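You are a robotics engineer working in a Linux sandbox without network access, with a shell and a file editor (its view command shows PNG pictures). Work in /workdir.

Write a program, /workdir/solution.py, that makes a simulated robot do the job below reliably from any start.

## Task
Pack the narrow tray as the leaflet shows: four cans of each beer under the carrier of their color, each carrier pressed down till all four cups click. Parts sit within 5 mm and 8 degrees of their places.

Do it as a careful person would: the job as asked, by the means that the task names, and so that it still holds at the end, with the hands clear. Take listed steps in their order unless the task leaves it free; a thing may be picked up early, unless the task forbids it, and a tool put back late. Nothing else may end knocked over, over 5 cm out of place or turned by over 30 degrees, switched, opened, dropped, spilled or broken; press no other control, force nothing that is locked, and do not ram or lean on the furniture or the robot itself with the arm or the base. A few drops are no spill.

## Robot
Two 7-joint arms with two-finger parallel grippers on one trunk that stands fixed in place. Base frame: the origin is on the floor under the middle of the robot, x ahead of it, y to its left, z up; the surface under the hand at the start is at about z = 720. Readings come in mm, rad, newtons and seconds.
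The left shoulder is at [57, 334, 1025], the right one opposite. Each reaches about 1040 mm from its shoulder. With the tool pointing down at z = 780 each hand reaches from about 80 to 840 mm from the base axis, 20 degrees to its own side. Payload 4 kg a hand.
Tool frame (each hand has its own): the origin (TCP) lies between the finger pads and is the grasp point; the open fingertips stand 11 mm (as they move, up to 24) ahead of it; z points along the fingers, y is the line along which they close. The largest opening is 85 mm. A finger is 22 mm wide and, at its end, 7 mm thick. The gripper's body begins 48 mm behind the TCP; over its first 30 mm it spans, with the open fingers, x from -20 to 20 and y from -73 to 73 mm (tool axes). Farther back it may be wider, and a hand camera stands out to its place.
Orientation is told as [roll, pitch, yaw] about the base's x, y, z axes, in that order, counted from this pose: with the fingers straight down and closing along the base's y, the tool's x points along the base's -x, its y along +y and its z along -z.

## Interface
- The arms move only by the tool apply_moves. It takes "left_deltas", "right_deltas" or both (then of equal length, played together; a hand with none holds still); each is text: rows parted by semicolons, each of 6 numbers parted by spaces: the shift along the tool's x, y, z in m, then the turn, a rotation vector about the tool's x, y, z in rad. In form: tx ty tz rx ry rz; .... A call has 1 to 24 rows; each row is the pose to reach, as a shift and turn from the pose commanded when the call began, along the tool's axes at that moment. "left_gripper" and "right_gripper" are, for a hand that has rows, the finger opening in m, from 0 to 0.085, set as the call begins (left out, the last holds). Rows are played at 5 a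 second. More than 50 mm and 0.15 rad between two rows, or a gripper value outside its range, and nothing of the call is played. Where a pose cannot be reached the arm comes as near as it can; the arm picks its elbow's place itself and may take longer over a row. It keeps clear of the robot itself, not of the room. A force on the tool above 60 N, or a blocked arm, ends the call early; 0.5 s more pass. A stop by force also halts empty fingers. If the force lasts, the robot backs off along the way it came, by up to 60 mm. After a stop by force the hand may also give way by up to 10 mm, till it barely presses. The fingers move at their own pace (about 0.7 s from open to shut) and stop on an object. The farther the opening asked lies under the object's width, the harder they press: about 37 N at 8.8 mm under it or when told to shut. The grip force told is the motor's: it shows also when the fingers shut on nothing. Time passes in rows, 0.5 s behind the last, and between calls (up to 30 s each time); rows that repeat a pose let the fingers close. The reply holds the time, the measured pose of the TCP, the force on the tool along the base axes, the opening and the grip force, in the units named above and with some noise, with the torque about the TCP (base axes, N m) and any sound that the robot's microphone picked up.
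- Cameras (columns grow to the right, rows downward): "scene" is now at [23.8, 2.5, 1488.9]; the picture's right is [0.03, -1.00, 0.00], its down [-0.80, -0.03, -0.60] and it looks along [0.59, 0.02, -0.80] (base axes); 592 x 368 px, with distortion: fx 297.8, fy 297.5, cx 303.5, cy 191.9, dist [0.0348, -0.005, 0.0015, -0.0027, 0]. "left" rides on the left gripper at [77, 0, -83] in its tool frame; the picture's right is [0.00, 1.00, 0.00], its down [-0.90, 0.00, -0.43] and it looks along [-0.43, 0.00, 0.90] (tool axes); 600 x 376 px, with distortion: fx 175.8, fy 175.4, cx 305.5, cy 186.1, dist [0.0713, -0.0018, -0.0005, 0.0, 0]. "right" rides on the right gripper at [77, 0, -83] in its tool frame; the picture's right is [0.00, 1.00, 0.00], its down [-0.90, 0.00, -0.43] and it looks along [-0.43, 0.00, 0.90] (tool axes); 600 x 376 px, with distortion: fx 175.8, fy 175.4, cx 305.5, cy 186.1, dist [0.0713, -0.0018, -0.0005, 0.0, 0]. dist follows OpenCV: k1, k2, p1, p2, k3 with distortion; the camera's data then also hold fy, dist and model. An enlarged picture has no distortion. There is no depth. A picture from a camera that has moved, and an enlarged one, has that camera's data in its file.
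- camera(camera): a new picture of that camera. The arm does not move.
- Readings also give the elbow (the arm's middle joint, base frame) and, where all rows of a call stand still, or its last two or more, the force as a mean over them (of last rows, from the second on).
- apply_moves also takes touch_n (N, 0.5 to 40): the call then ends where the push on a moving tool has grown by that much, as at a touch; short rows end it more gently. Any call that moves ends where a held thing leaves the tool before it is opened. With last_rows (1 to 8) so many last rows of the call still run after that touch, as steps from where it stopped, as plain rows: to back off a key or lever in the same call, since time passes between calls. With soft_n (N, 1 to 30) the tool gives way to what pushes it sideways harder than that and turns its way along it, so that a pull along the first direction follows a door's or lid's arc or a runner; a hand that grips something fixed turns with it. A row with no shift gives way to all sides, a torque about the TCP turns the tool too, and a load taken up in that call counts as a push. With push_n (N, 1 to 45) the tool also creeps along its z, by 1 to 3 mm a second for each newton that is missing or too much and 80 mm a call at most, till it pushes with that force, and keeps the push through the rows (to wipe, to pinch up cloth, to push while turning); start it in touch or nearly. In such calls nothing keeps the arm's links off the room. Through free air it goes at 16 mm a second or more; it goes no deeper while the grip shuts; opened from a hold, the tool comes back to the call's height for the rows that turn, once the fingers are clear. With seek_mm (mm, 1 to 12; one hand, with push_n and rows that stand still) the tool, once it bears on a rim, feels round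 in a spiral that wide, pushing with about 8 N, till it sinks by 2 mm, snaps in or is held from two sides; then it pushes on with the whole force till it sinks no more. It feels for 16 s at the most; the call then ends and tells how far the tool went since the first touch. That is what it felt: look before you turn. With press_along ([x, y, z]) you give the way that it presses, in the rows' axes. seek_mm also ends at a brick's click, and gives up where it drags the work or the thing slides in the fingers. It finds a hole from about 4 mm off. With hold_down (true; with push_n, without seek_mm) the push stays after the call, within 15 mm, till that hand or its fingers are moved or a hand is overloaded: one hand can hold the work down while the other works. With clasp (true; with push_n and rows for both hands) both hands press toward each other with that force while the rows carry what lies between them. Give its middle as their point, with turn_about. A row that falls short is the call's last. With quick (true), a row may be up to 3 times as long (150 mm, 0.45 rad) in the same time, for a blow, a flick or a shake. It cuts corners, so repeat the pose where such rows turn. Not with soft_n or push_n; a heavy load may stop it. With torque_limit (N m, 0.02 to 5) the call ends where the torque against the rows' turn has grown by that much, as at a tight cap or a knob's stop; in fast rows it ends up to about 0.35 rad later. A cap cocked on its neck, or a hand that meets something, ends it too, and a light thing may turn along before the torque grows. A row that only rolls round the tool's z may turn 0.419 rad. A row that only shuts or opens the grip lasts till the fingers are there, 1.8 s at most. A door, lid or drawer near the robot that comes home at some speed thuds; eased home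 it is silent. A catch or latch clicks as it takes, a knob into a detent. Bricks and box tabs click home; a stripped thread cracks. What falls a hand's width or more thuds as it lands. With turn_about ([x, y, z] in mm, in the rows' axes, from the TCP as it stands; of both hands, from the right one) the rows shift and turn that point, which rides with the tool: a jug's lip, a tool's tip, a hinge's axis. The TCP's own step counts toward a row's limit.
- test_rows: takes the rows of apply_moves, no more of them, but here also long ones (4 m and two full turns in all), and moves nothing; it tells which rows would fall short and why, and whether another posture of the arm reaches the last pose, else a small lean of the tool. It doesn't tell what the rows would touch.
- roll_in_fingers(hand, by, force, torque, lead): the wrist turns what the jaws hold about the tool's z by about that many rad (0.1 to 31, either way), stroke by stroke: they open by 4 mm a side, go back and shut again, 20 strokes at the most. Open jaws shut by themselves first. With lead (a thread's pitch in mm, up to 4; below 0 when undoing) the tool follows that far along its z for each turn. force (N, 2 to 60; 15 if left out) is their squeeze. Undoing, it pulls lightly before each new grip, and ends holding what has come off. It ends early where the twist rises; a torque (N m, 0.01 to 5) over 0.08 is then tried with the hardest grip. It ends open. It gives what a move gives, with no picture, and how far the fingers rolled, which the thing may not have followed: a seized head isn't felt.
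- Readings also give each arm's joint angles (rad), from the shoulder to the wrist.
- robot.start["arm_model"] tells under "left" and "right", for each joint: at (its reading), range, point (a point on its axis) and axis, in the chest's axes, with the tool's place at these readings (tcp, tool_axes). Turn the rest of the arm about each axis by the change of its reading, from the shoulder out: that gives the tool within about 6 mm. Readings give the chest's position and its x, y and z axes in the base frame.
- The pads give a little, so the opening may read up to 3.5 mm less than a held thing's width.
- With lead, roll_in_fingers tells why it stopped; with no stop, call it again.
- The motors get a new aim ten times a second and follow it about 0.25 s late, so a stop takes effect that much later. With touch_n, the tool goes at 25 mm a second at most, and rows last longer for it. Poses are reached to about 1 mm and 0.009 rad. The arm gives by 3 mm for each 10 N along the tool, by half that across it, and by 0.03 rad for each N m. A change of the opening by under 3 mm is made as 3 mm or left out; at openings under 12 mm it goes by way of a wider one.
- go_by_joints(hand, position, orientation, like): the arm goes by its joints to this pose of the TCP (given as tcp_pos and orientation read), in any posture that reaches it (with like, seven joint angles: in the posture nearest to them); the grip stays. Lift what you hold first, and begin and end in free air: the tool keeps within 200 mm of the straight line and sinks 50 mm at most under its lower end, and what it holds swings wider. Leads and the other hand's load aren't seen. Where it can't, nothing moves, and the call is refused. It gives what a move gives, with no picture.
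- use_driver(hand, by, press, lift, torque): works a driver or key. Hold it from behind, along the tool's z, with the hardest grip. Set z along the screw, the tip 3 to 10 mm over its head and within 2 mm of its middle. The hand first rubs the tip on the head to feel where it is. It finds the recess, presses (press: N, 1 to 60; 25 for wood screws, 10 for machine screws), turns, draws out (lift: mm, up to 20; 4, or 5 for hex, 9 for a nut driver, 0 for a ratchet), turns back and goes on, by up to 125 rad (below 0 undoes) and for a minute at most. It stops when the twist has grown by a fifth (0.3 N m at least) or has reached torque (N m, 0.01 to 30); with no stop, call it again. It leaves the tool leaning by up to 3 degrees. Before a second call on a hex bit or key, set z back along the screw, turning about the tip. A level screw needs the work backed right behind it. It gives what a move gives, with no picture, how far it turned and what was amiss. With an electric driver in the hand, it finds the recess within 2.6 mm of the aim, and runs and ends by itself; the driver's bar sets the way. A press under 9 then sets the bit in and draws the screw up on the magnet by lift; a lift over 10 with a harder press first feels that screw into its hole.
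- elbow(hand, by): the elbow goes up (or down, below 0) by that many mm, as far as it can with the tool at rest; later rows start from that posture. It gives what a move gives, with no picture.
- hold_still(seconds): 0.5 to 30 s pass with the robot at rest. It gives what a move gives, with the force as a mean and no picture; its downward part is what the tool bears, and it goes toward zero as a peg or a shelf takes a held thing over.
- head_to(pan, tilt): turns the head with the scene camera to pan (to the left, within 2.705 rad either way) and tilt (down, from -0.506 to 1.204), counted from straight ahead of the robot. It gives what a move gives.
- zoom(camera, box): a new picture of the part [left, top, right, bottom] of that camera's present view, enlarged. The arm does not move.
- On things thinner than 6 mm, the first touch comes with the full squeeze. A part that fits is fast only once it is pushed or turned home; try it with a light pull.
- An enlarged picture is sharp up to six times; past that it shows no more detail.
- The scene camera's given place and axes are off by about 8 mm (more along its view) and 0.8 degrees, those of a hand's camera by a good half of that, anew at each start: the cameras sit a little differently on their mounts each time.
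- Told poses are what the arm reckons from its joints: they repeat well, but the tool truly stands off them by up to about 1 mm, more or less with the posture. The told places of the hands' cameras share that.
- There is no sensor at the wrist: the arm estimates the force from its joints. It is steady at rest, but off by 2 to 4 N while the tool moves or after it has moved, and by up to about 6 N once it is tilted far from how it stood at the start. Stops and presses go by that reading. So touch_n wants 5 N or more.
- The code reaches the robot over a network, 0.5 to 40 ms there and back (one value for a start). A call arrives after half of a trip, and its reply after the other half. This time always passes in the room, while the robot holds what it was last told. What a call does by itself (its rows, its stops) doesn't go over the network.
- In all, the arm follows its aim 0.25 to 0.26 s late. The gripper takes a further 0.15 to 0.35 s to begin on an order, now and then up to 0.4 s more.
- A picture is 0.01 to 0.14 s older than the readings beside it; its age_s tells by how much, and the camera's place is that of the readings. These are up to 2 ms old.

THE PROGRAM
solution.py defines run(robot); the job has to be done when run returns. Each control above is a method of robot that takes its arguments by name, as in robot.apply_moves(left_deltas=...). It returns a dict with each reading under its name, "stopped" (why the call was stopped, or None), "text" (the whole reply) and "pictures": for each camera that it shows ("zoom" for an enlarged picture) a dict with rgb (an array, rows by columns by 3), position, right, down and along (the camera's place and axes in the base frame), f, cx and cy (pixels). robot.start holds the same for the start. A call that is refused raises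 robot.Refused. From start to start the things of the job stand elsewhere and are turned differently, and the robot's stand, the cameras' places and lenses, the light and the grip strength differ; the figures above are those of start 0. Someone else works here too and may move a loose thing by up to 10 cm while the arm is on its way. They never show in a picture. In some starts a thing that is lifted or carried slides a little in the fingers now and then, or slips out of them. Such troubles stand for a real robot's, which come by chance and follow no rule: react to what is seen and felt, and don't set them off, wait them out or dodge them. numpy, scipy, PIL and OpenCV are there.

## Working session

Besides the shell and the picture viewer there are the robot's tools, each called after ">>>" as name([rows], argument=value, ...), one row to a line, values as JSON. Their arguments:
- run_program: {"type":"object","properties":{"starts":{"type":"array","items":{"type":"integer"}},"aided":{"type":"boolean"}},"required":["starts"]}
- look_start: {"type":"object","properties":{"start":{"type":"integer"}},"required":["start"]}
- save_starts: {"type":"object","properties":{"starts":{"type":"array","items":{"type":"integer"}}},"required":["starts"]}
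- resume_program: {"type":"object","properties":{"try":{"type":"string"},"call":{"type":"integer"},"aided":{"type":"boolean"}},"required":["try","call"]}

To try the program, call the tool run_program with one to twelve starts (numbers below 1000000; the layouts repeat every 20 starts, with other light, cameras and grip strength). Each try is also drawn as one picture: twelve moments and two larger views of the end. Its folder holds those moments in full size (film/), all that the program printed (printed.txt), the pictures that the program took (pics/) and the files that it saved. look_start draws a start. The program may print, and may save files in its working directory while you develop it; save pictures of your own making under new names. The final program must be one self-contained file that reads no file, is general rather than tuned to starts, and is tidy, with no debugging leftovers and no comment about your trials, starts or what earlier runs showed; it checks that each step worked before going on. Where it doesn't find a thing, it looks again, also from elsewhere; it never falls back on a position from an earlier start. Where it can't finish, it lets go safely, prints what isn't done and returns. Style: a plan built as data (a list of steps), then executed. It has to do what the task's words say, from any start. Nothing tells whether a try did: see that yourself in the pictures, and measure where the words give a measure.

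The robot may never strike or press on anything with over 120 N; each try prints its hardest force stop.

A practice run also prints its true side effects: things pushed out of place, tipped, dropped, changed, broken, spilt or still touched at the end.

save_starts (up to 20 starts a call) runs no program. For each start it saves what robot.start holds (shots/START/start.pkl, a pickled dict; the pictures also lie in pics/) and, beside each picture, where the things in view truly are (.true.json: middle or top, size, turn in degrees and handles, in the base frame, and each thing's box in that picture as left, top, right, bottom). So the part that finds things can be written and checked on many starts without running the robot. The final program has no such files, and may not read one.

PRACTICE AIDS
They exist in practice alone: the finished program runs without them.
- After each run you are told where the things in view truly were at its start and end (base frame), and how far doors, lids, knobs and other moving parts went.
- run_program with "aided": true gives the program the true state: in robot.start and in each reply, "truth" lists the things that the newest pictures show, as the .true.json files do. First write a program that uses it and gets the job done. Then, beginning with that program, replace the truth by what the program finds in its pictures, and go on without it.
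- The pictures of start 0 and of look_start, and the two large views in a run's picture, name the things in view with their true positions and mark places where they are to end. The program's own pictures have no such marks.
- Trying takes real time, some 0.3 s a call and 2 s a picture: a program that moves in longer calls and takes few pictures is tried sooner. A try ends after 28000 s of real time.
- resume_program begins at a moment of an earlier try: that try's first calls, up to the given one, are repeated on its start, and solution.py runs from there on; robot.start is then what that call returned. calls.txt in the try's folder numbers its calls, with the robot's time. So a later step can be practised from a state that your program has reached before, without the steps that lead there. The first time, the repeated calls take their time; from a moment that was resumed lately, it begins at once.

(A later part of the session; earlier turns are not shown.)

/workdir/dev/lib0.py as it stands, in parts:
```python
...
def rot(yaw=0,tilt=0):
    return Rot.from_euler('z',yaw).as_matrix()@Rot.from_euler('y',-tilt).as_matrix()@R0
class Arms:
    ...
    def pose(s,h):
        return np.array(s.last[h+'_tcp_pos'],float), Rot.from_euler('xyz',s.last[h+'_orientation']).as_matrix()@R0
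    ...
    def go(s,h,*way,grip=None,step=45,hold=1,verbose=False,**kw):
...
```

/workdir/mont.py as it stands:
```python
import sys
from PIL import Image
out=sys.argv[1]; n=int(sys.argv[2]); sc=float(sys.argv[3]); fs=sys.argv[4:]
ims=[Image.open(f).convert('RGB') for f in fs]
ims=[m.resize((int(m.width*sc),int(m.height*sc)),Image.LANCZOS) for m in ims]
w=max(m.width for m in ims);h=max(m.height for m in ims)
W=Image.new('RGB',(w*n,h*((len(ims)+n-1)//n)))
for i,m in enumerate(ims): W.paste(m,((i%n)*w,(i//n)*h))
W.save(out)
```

View /tmp/m.png

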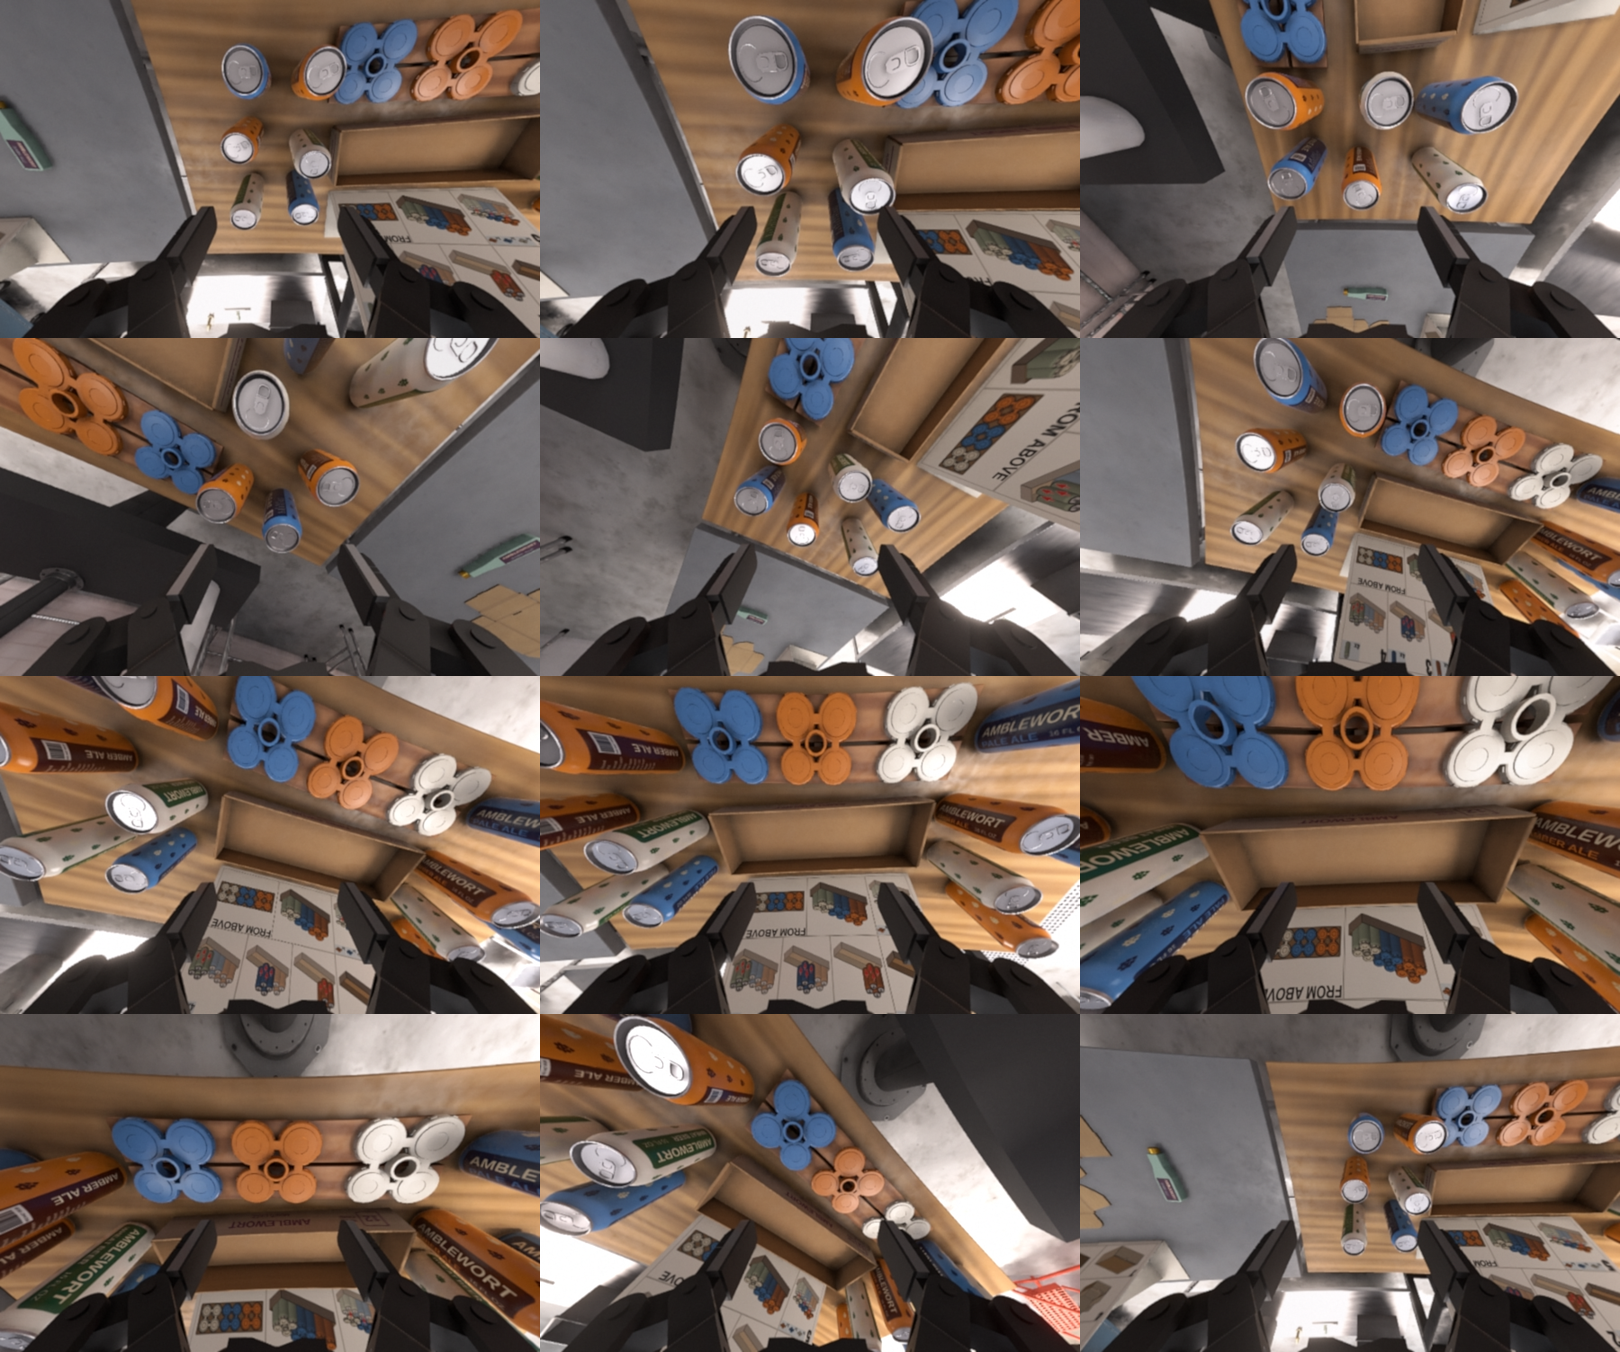

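```bash
cd /workdir/dev; cat > v0.py <<'E'
import numpy as np, cv2, json, glob
from PIL import Image
def load(f):
    d=json.load(open(f.replace('.png','.json'))); d['rgb']=np.array(Image.open(f).convert('RGB')); return d
class Cam:
    def __init__(s,d):
        s.rgb=d['rgb']; s.p=np.array(d['position'],float); s.R=np.array([d['right'],d['down'],d['along']],float).T
        s.fx=d['f']; s.fy=d.get('fy',d['f']); s.cx=d['cx']; s.cy=d['cy']; s.k=np.array(d.get('dist',[0]*5),float)
    def proj(s,X):
        c=(np.asarray(X,float)-s.p)@s.R; z=np.maximum(c[...,2],1e-3); x=c[...,0]/z; y=c[...,1]/z; r=np.minimum(x*x+y*y,9); k=s.k
        g=1+k[0]*r+k[1]*r*r+k[4]*r**3
        return np.stack([s.fx*(x*g+2*k[2]*x*y+k[3]*(r+2*x*x))+s.cx, s.fy*(y*g+k[2]*(r+2*y*y)+2*k[3]*x*y)+s.cy],-1)
    def rect(s,z,x0,x1,y0,y1,res):
        xs=np.arange(x1,x0,-res); ys=np.arange(y1,y0,-res); X,Y=np.meshgrid(xs,ys,indexing='ij')
        uv=s.proj(np.stack([X,Y,np.full_like(X,z)],-1)).astype(np.float32)
        return cv2.remap(s.rgb,uv[...,0],uv[...,1],cv2.INTER_CUBIC)
def tile(ims,n,out='/tmp/m.png'):
    w=max(m.shape[1] for m in ims)+2;h=max(m.shape[0] for m in ims)+2
    W=np.zeros((h*((len(ims)+n-1)//n),w*n,3),np.uint8)
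    for i,m in enumerate(ims):
        if m.ndim==2: m=np.dstack([m]*3)
        W[(i//n)*h:(i//n)*h+m.shape[0],(i%n)*w:(i%n)*w+m.shape[1]]=m
    Image.fromarray(W).save(out)
E
python3 -c "
from v0 import *
P='../runs/004_start0/pics/'
ims=[]
for n in ['009_right','010_zoom','013_zoom','016_right','017_zoom','024_zoom','027_zoom','004_zoom','006_zoom']:
    c=Cam(load(P+n+'.png'))
    if n=='004_zoom': ims.append(c.rect(877,340,740,200,520,0.8))
    else: ims.append(c.rect(877,340,740,-520,-200,0.8))
tile(ims,4)
"; cat ../runs/004_start0/pics/010_zoom.json ../runs/004_start0/pics/009_right.json
```

```text
{"position": [443.8, -340.5, 1134.0], "right": [0.0, 1.0, -0.0002], "down": [0.9028, 0.0002, 0.43], "along": [0.43, -0.0003, -0.9028], "f": 329.0, "cx": 308.9, "cy": 294.6, "age_s": 0.054}{"position": [443.8, -340.5, 1134.0], "right": [-0.0001, 1.0, -0.0003], "down": [0.9029, 0.0002, 0.4299], "along": [0.4299, -0.0003, -0.9029], "f": 175.8, "cx": 305.5, "cy": 186.1, "fy": 175.4, "dist": [0.0713, -0.0018, -0.0005, 0.0, 0], "model": "radial", "age_s": 0.044}
```

View /tmp/m.png

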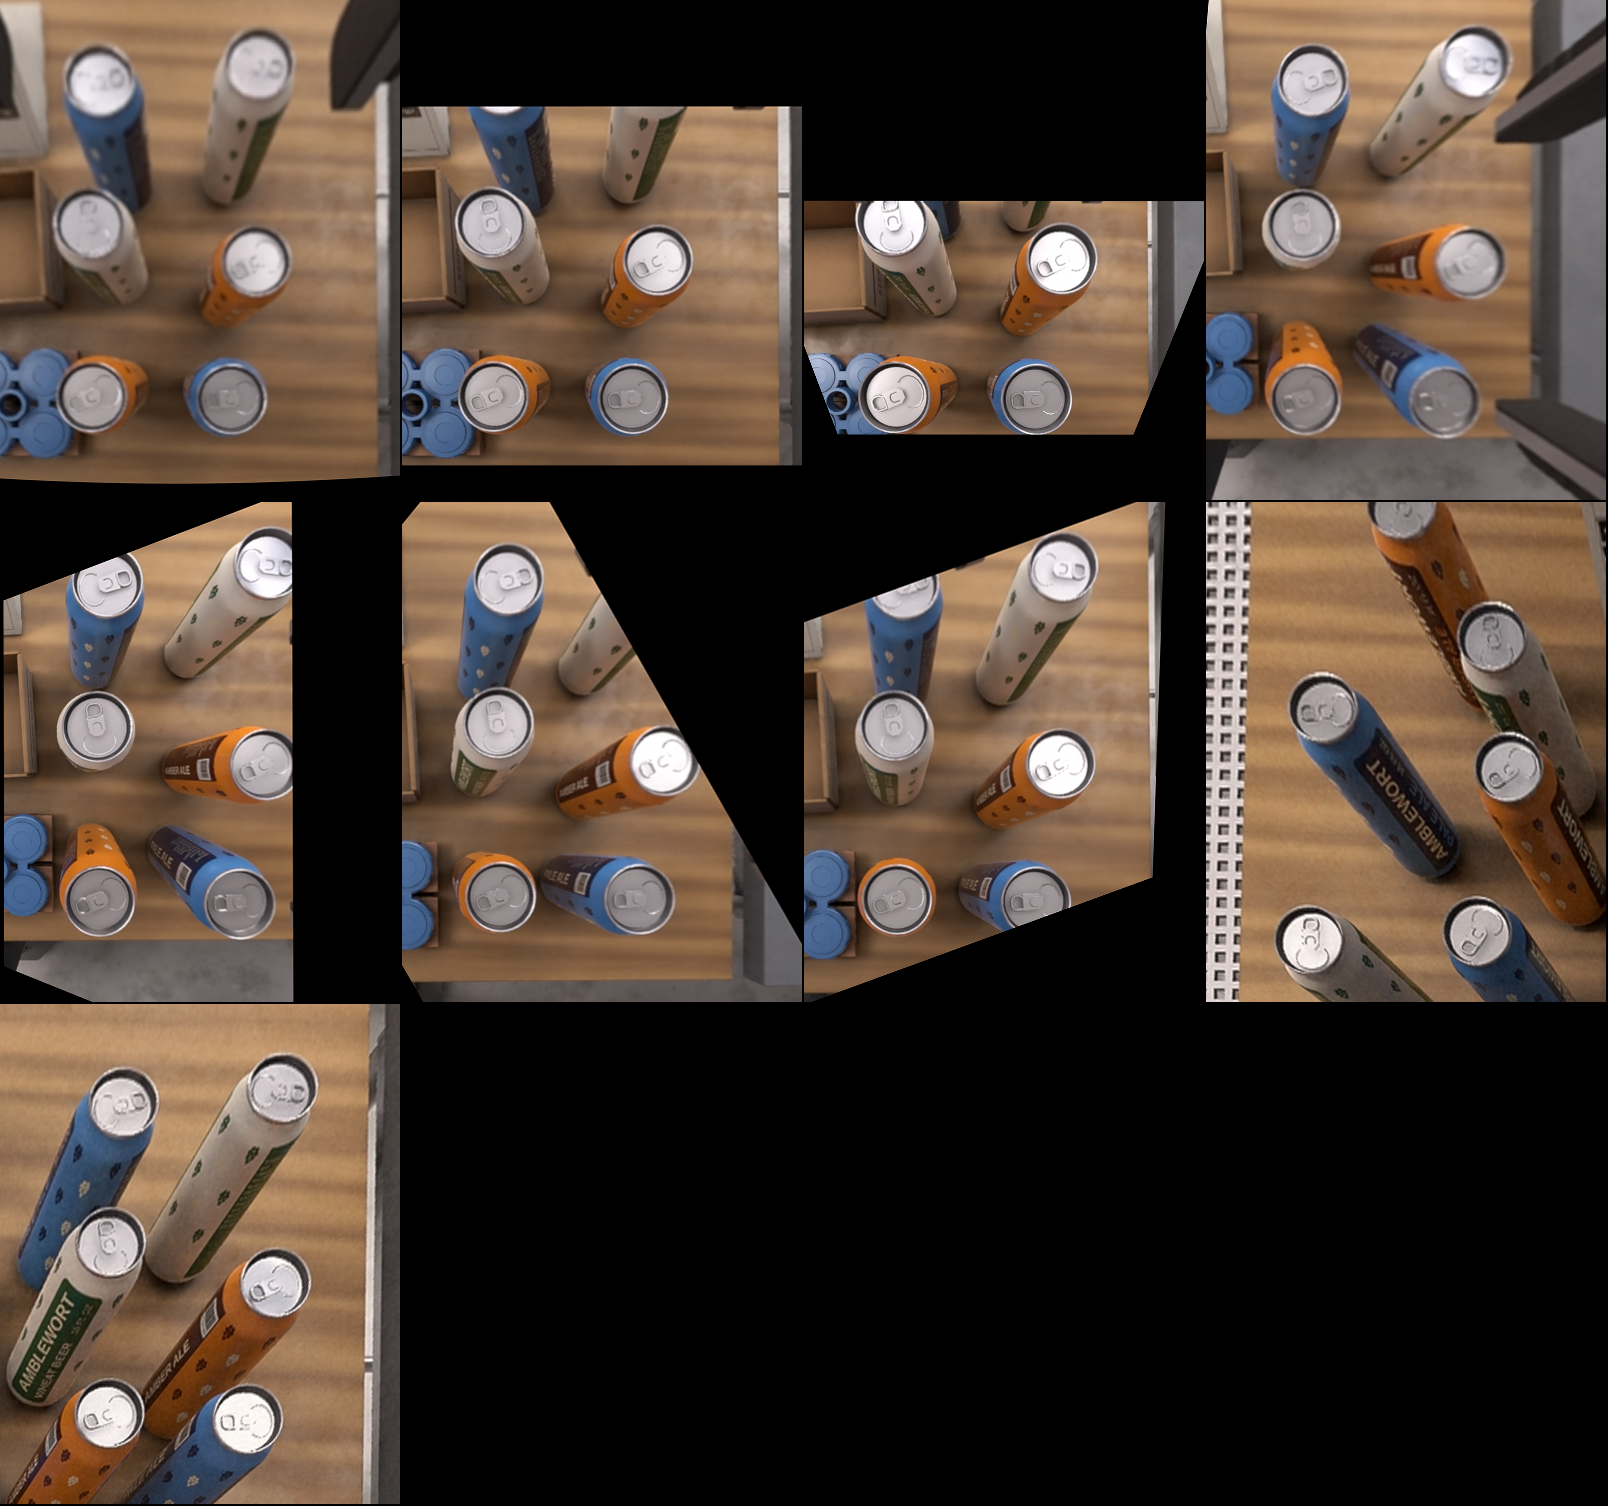

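```bash
cd /workdir/dev; python3 -c "
from v0 import *
P='../runs/004_start0/pics/'
ims=[]
for n,z in [('005_zoom',780),('005_zoom',720),('034_zoom',780),('034_zoom',750),('033_right',780),('037_zoom',780),('040_zoom',750),('080_zoom',750)]:
    c=Cam(load(P+n+'.png'))
    ims.append(c.rect(z,300,680,-280,280,0.8))
tile(ims,2)
"
```

```text
(no output)
```

View /tmp/m.png

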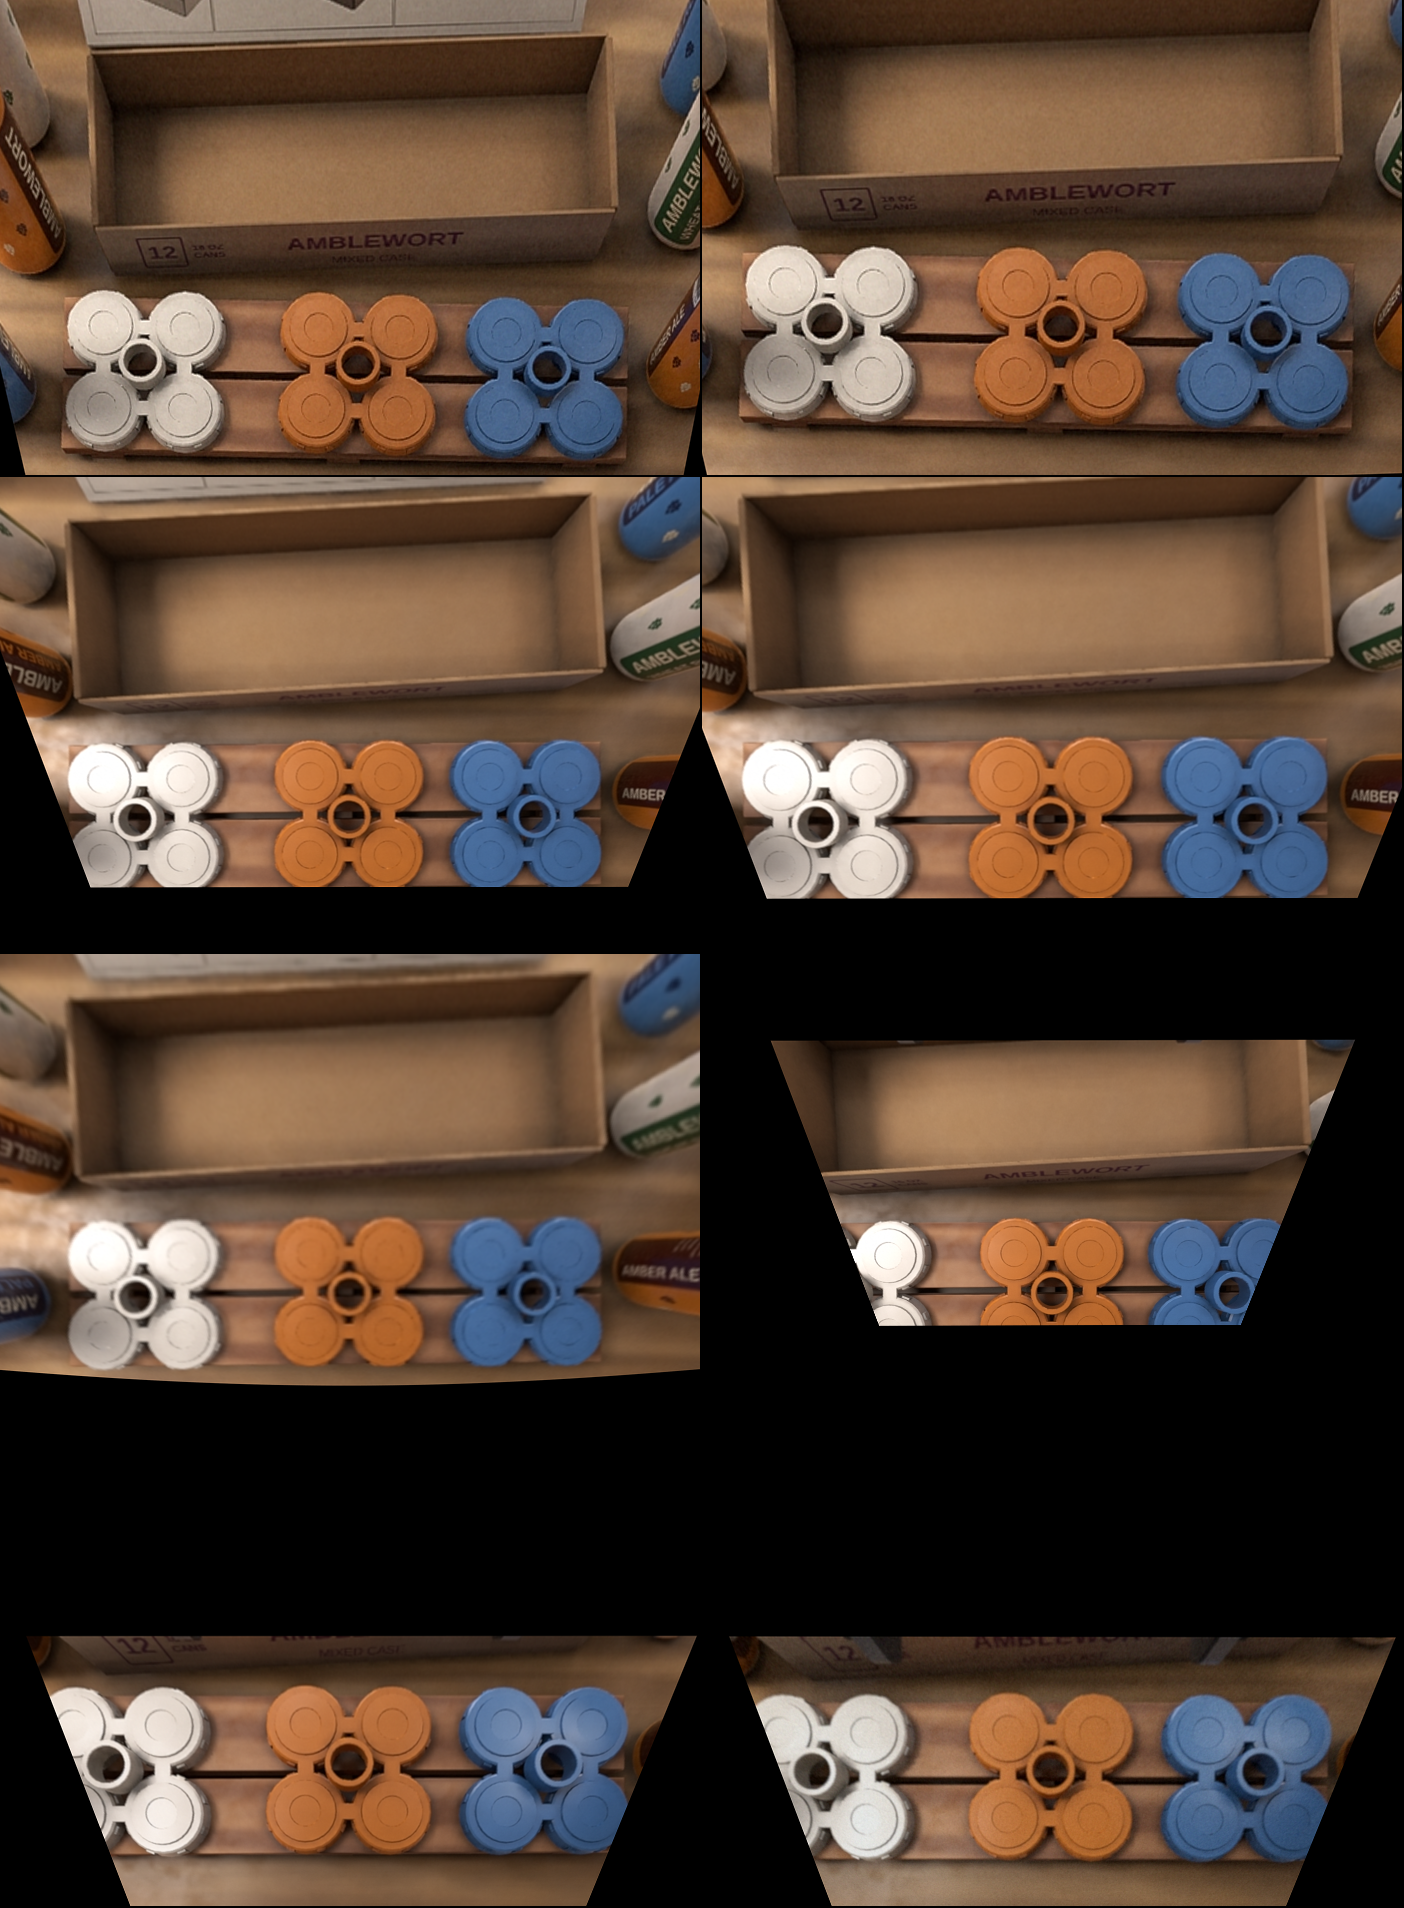

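```bash
cd /workdir/dev; cat >> lib0.py <<'E'
def zoom_at(robot,A,h,X,half):
    p,Q=A.pose(h); c=p+Q@np.array([77,0,-83.]); Rc=Q@np.array([[0,1,0],[-.9026,0,-.4305],[-.4305,0,.9026]]).T
    k=robot.start['pictures'][h]
    v=(np.array(X)-c)@Rc; x,y=v[:2]/v[2]; g=1+k['dist'][0]*(x*x+y*y); u=k['f']*x*g+k['cx']; w=k['f']*y*g+k['cy']
    hv=half*376/600
    return robot.zoom(camera=h,box=[int(max(0,u-half)),int(max(0,w-hv)),int(min(600,u+half)),int(min(376,w+hv))])
E
cat > e2.py <<'E'
def run(robot):
    A=Arms(robot); d=math.radians; h='right'
    A.go('left',([450,420,1080],rot()))
    robot.zoom(camera='scene',box=[318,130,372,165])
    X=[421,-279,877]
    A.go(h,([421,-279,1000],rot()),([421,-279,930],rot()))
    robot.camera(camera=h); zoom_at(robot,A,h,X,75)
    A.go(h,([421,-279,858],rot()))
    robot.camera(camera=h); zoom_at(robot,A,h,X,100)
    A.go(h,([421,-279,858],rot()),grip=55,hold=5,verbose=True)
    robot.camera(camera=h); zoom_at(robot,A,h,X,100)
    A.go(h,([421,-279,900],rot()),hold=3)
    robot.camera(camera=h); zoom_at(robot,A,h,X,100); robot.zoom(camera='scene',box=[370,140,520,280])
    A.go(h,([421,-279,868],rot()))
    A.go(h,([421,-279,850],rot()),step=3,touch_n=8,verbose=True)
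    A.go(h,(A.pose(h)[0],rot()),grip=75,hold=3)
    robot.camera(camera=h); zoom_at(robot,A,h,X,100)
    A.go(h,([421,-279,930],rot()))
    A.go(h,([421,-279,915],rot()),grip=0,hold=4)
    robot.camera(camera=h); zoom_at(robot,A,h,X,100)
    A.go(h,([421,-279,885],rot()),step=3,touch_n=6)
    A.go(h,([421,-279,950],rot()),([555,-80,950],rot()),([555,-80,780],rot()))
    A.go(h,([555,-80,730],rot()),step=3,touch_n=6)
    A.go(h,([555,-80,850],rot()),([350,-100,850],rot()),([330,-100,770],rot()))
    A.go(h,([330,-100,730],rot()),step=3,touch_n=6)
    robot.camera(camera=h); zoom_at(robot,A,h,[390,-150,750],120)
    A.go(h,([330,-100,850],rot()),([422,-27,800],rot()))
    A.go(h,([422,-27,760],rot()),step=3,touch_n=6)
    A.go(h,([422,-27,830],rot()),([390,-10,830],rot()))
    A.go(h,([390,-10,780],rot()),step=3,touch_n=6)
    A.go(h,([390,-10,850],rot()),grip=85)
    A.go(h,([500,-100,900],rot(0,d(30))),([560,-100,900],rot(0,d(35))))
    robot.camera(camera=h); zoom_at(robot,A,h,[715,-130,790],60)
    A.go(h,([390,-10,950],rot()))
E
cat lib0.py e2.py > ../solution.py
```

```text
(no output)
```

>>> run_program(starts=[0], aided=true)

```text
start 0: the program ran to its end; ended at 44 s after 40 calls; force stops 0; side effects: none; picture: runs/005_start0/film.png
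truly, at the start (base frame, mm): 
truly, at the end (base frame, mm): 
he tool got []
right t 20.0 p [555.  -79.5 780.7] err [0.  0.5 0.7] [0.002 0.002 0.004] F [0.5, -1.3, 0.5] w 0.0 27.8 q [0.171, 0.944, -0.552, 1.419, 0.553, 0.935, 2.276] None []
right t 23.2 p [555.5 -79.5 747.7] err [ 0.5  0.5 17.7] [0.002 0.002 0.004] F [0.1, -1.5, 1.6] w 0.0 26.6 q [0.182, 0.997, -0.527, 1.429, 0.581, 0.874, 2.257] stopped in row 14 (right hand): the force on the tool changed by as much as was asked; the commanded pose now lies on the row's line, as far along as the tool got []
right t 25.9 p [329.  -99.3 768.9] err [-1.   0.7 -1.1] [-0.    -0.007 -0.006] F [1.0, -0.8, 0.5] w 0.0 27.8 q [0.38, 0.663, -0.456, 2.154, 0.667, 0.459, 1.777] None []
right t 28.5 p [329.6 -99.6 744. ] err [-0.4  0.4 14. ] [ 0.     0.001 -0.006] F [0.7, 1.2, 3.5] w 0.0 27.6 q [0.419, 0.723, -0.394, 2.155, 0.717, 0.394, 1.737] stopped in row 10 (right hand): the force on the tool changed by as much as was asked; the commanded pose now lies on the row's line, as far along as the tool got []
right t 30.4 p [422.1 -26.3 799.4] err [ 0.1  0.7 -0.6] [-0.002  0.003  0.003] F [1.6, -0.6, 2.1] w 0.0 27.6 q [0.325, 0.789, -0.59, 1.724, 0.574, 0.81, 1.96] None []
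right t 33.2 p [422.4 -26.7 775.4] err [ 0.4  0.3 15.4] [-0.     0.002  0.003] F [0.4, -0.2, 1.0] w 0.0 26.9 q [0.342, 0.829, -0.56, 1.74, 0.607, 0.756, 1.934] stopped in row 11 (right hand): the force on the tool changed by as much as was asked; the commanded pose now lies on the row's line, as far along as the tool got []
right t 34.5 p [389.6 -10.8 829.6] err [-0.4 -0.8 -0.4] [-0.002 -0.005  0.003] F [0.1, -0.4, 0.5] w 0.0 27.9 q [0.37, 0.716, -0.623, 1.756, 0.545, 0.846, 1.895] None []
right t 38.6 p [390.6  -9.7 785.7] err [0.6 0.3 5.7] [ 0.003 -0.003 -0.002] F [-1.4, -0.6, 2.0] w 0.0 27.0 q [0.401, 0.791, -0.571, 1.785, 0.604, 0.744, 1.845] stopped in row 18 (right hand): the force on the tool changed by as much as was asked; the commanded pose now lies on the row's line, as far along as the tool got []
right t 40.2 p [389.3  -9.8 850.1] err [-0.7  0.2  0.1] [-0.002 -0.     0.002] F [1.9, 0.3, -0.1] w 85.1 0.1 q [0.349, 0.689, -0.658, 1.73, 0.518, 0.904, 1.916] None []
right t 42.2 p [ 560.7 -101.1  899.8] err [ 0.7 -1.1 -0.2] [ 0.     0.002 -0.003] F [0.5, -1.4, -0.2] w 85.1 0.0 q [0.45, 0.503, -0.223, 1.958, 1.246, 0.473, 1.431] None []
right t 44.1 p [389.   -9.3 949.9] err [-1.   0.7 -0.1] [ 0.    -0.004  0.002] F [1.7, -2.0, 0.2] w 85.1 0.1 q [0.281, 0.564, -0.771, 1.592, 0.422, 1.157, 1.995] None []
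```

```bash
cd /workdir; grep -v "^left_\|^chest\|^head\|elbow\|^right_" runs/005_start0/printed.txt | sed 's/ q \[[^]]*\]//' | head -22 | cut -c1-170;  python3 mont.py /tmp/m.png 3 0.9 $(ls runs/005_start0/pics/*_zoom.png)  $(ls runs/005_start0/pics/*_right.png | sed -n '4p;7p'); ls runs/005_start0/pics/*.png | xargs -n1 basename | tr '\n' ' '
```

```text
left t 1.7 p [ 449.4  419.8 1080.3] err [-0.6 -0.2  0.3] [0.    0.    0.004] F [0.5, 0.8, -1.2] w 85.1 0.1 None []
right t 3.6 p [ 420.4 -279.6  930.1] err [-0.6 -0.6  0.1] [0. 0. 0.] F [-1.5, -0.8, 0.2] w 85.1 0.0 None []
right t 4.8 p [ 420.8 -278.7  857.5] err [-0.2  0.3 -0.5] [0. 0. 0.] F [0.3, 0.2, -0.9] w 85.1 0.0 None []
right t 6.9 p [ 421.8 -278.9  858.5] err [0.8 0.1 0.5] [0.004 0.    0.   ] F [0.5, 2.5, -1.2] w 66.0 37.1 None []
time_s: 6.9
right joints allow a turn about the tool's z of: [6.283, -1.222]
right t 8.3 p [ 420.6 -279.   899.9] err [-0.4  0.  -0.1] [0.    0.002 0.   ] F [0.4, -0.9, -4.7] w 66.0 36.5 None []
right t 9.3 p [ 421.3 -279.2  867.7] err [ 0.3 -0.2 -0.3] [0.    0.002 0.   ] F [0.7, 0.0, -4.4] w 66.0 36.8 None []
right t 10.9 p [ 421.3 -278.3  858.4] err [0.3 0.7 8.4] [-0.002  0.002  0.   ] F [1.7, -1.0, -2.4] w 66.0 36.4 stopped in row 6 (right hand): the force on the tool change
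time_s: 10.9
right joints allow a turn about the tool's z of: [6.283, -1.222]
stopped in row 6 (right hand): the force on the tool changed by as much as was asked; the commanded pose now lies on the row's line, as far along as the tool got
right t 12.2 p [ 421.4 -278.3  858.5] err [0.1 0.  0.1] [ 0.    -0.007  0.   ] F [1.9, -0.9, 0.8] w 75.2 0.1 None []
right t 13.4 p [ 420.6 -279.5  930.2] err [-0.4 -0.5  0.2] [-0.002  0.     0.   ] F [0.5, -0.8, 0.4] w 75.2 0.1 None []
right t 14.9 p [ 421.4 -278.9  914.2] err [ 0.4  0.1 -0.8] [-0.002  0.005 -0.002] F [-0.4, -1.2, 0.0] w 0.0 27.7 None []
right t 16.9 p [ 421.  -278.5  900.7] err [ 0.   0.5 15.7] [-0.002 -0.001 -0.001] F [-1.8, -0.5, 1.0] w 0.0 26.9 stopped in row 7 (right hand): the force on the tool chan
right t 20.0 p [555.  -79.5 780.7] err [0.  0.5 0.7] [0.002 0.002 0.004] F [0.5, -1.3, 0.5] w 0.0 27.8 None []
right t 23.2 p [555.5 -79.5 747.7] err [ 0.5  0.5 17.7] [0.002 0.002 0.004] F [0.1, -1.5, 1.6] w 0.0 26.6 stopped in row 14 (right hand): the force on the tool changed by
right t 25.9 p [329.  -99.3 768.9] err [-1.   0.7 -1.1] [-0.    -0.007 -0.006] F [1.0, -0.8, 0.5] w 0.0 27.8 None []
right t 28.5 p [329.6 -99.6 744. ] err [-0.4  0.4 14. ] [ 0.     0.001 -0.006] F [0.7, 1.2, 3.5] w 0.0 27.6 stopped in row 10 (right hand): the force on the tool changed 
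right t 30.4 p [422.1 -26.3 799.4] err [ 0.1  0.7 -0.6] [-0.002  0.003  0.003] F [1.6, -0.6, 2.1] w 0.0 27.6 None []
right t 33.2 p [422.4 -26.7 775.4] err [ 0.4  0.3 15.4] [-0.     0.002  0.003] F [0.4, -0.2, 1.0] w 0.0 26.9 stopped in row 11 (right hand): the force on the tool changed
000_left.png 000_right.png 000_scene.png 002_zoom.png 004_right.png 005_zoom.png 007_right.png 008_zoom.png 011_right.png 012_zoom.png 014_right.png 015_zoom.png 016_zoom.png 021_right.png 022_zoom.png 025_right.png 026_zoom.png 034_right.png 035_zoom.png 044_right.png 045_zoom.png 
```

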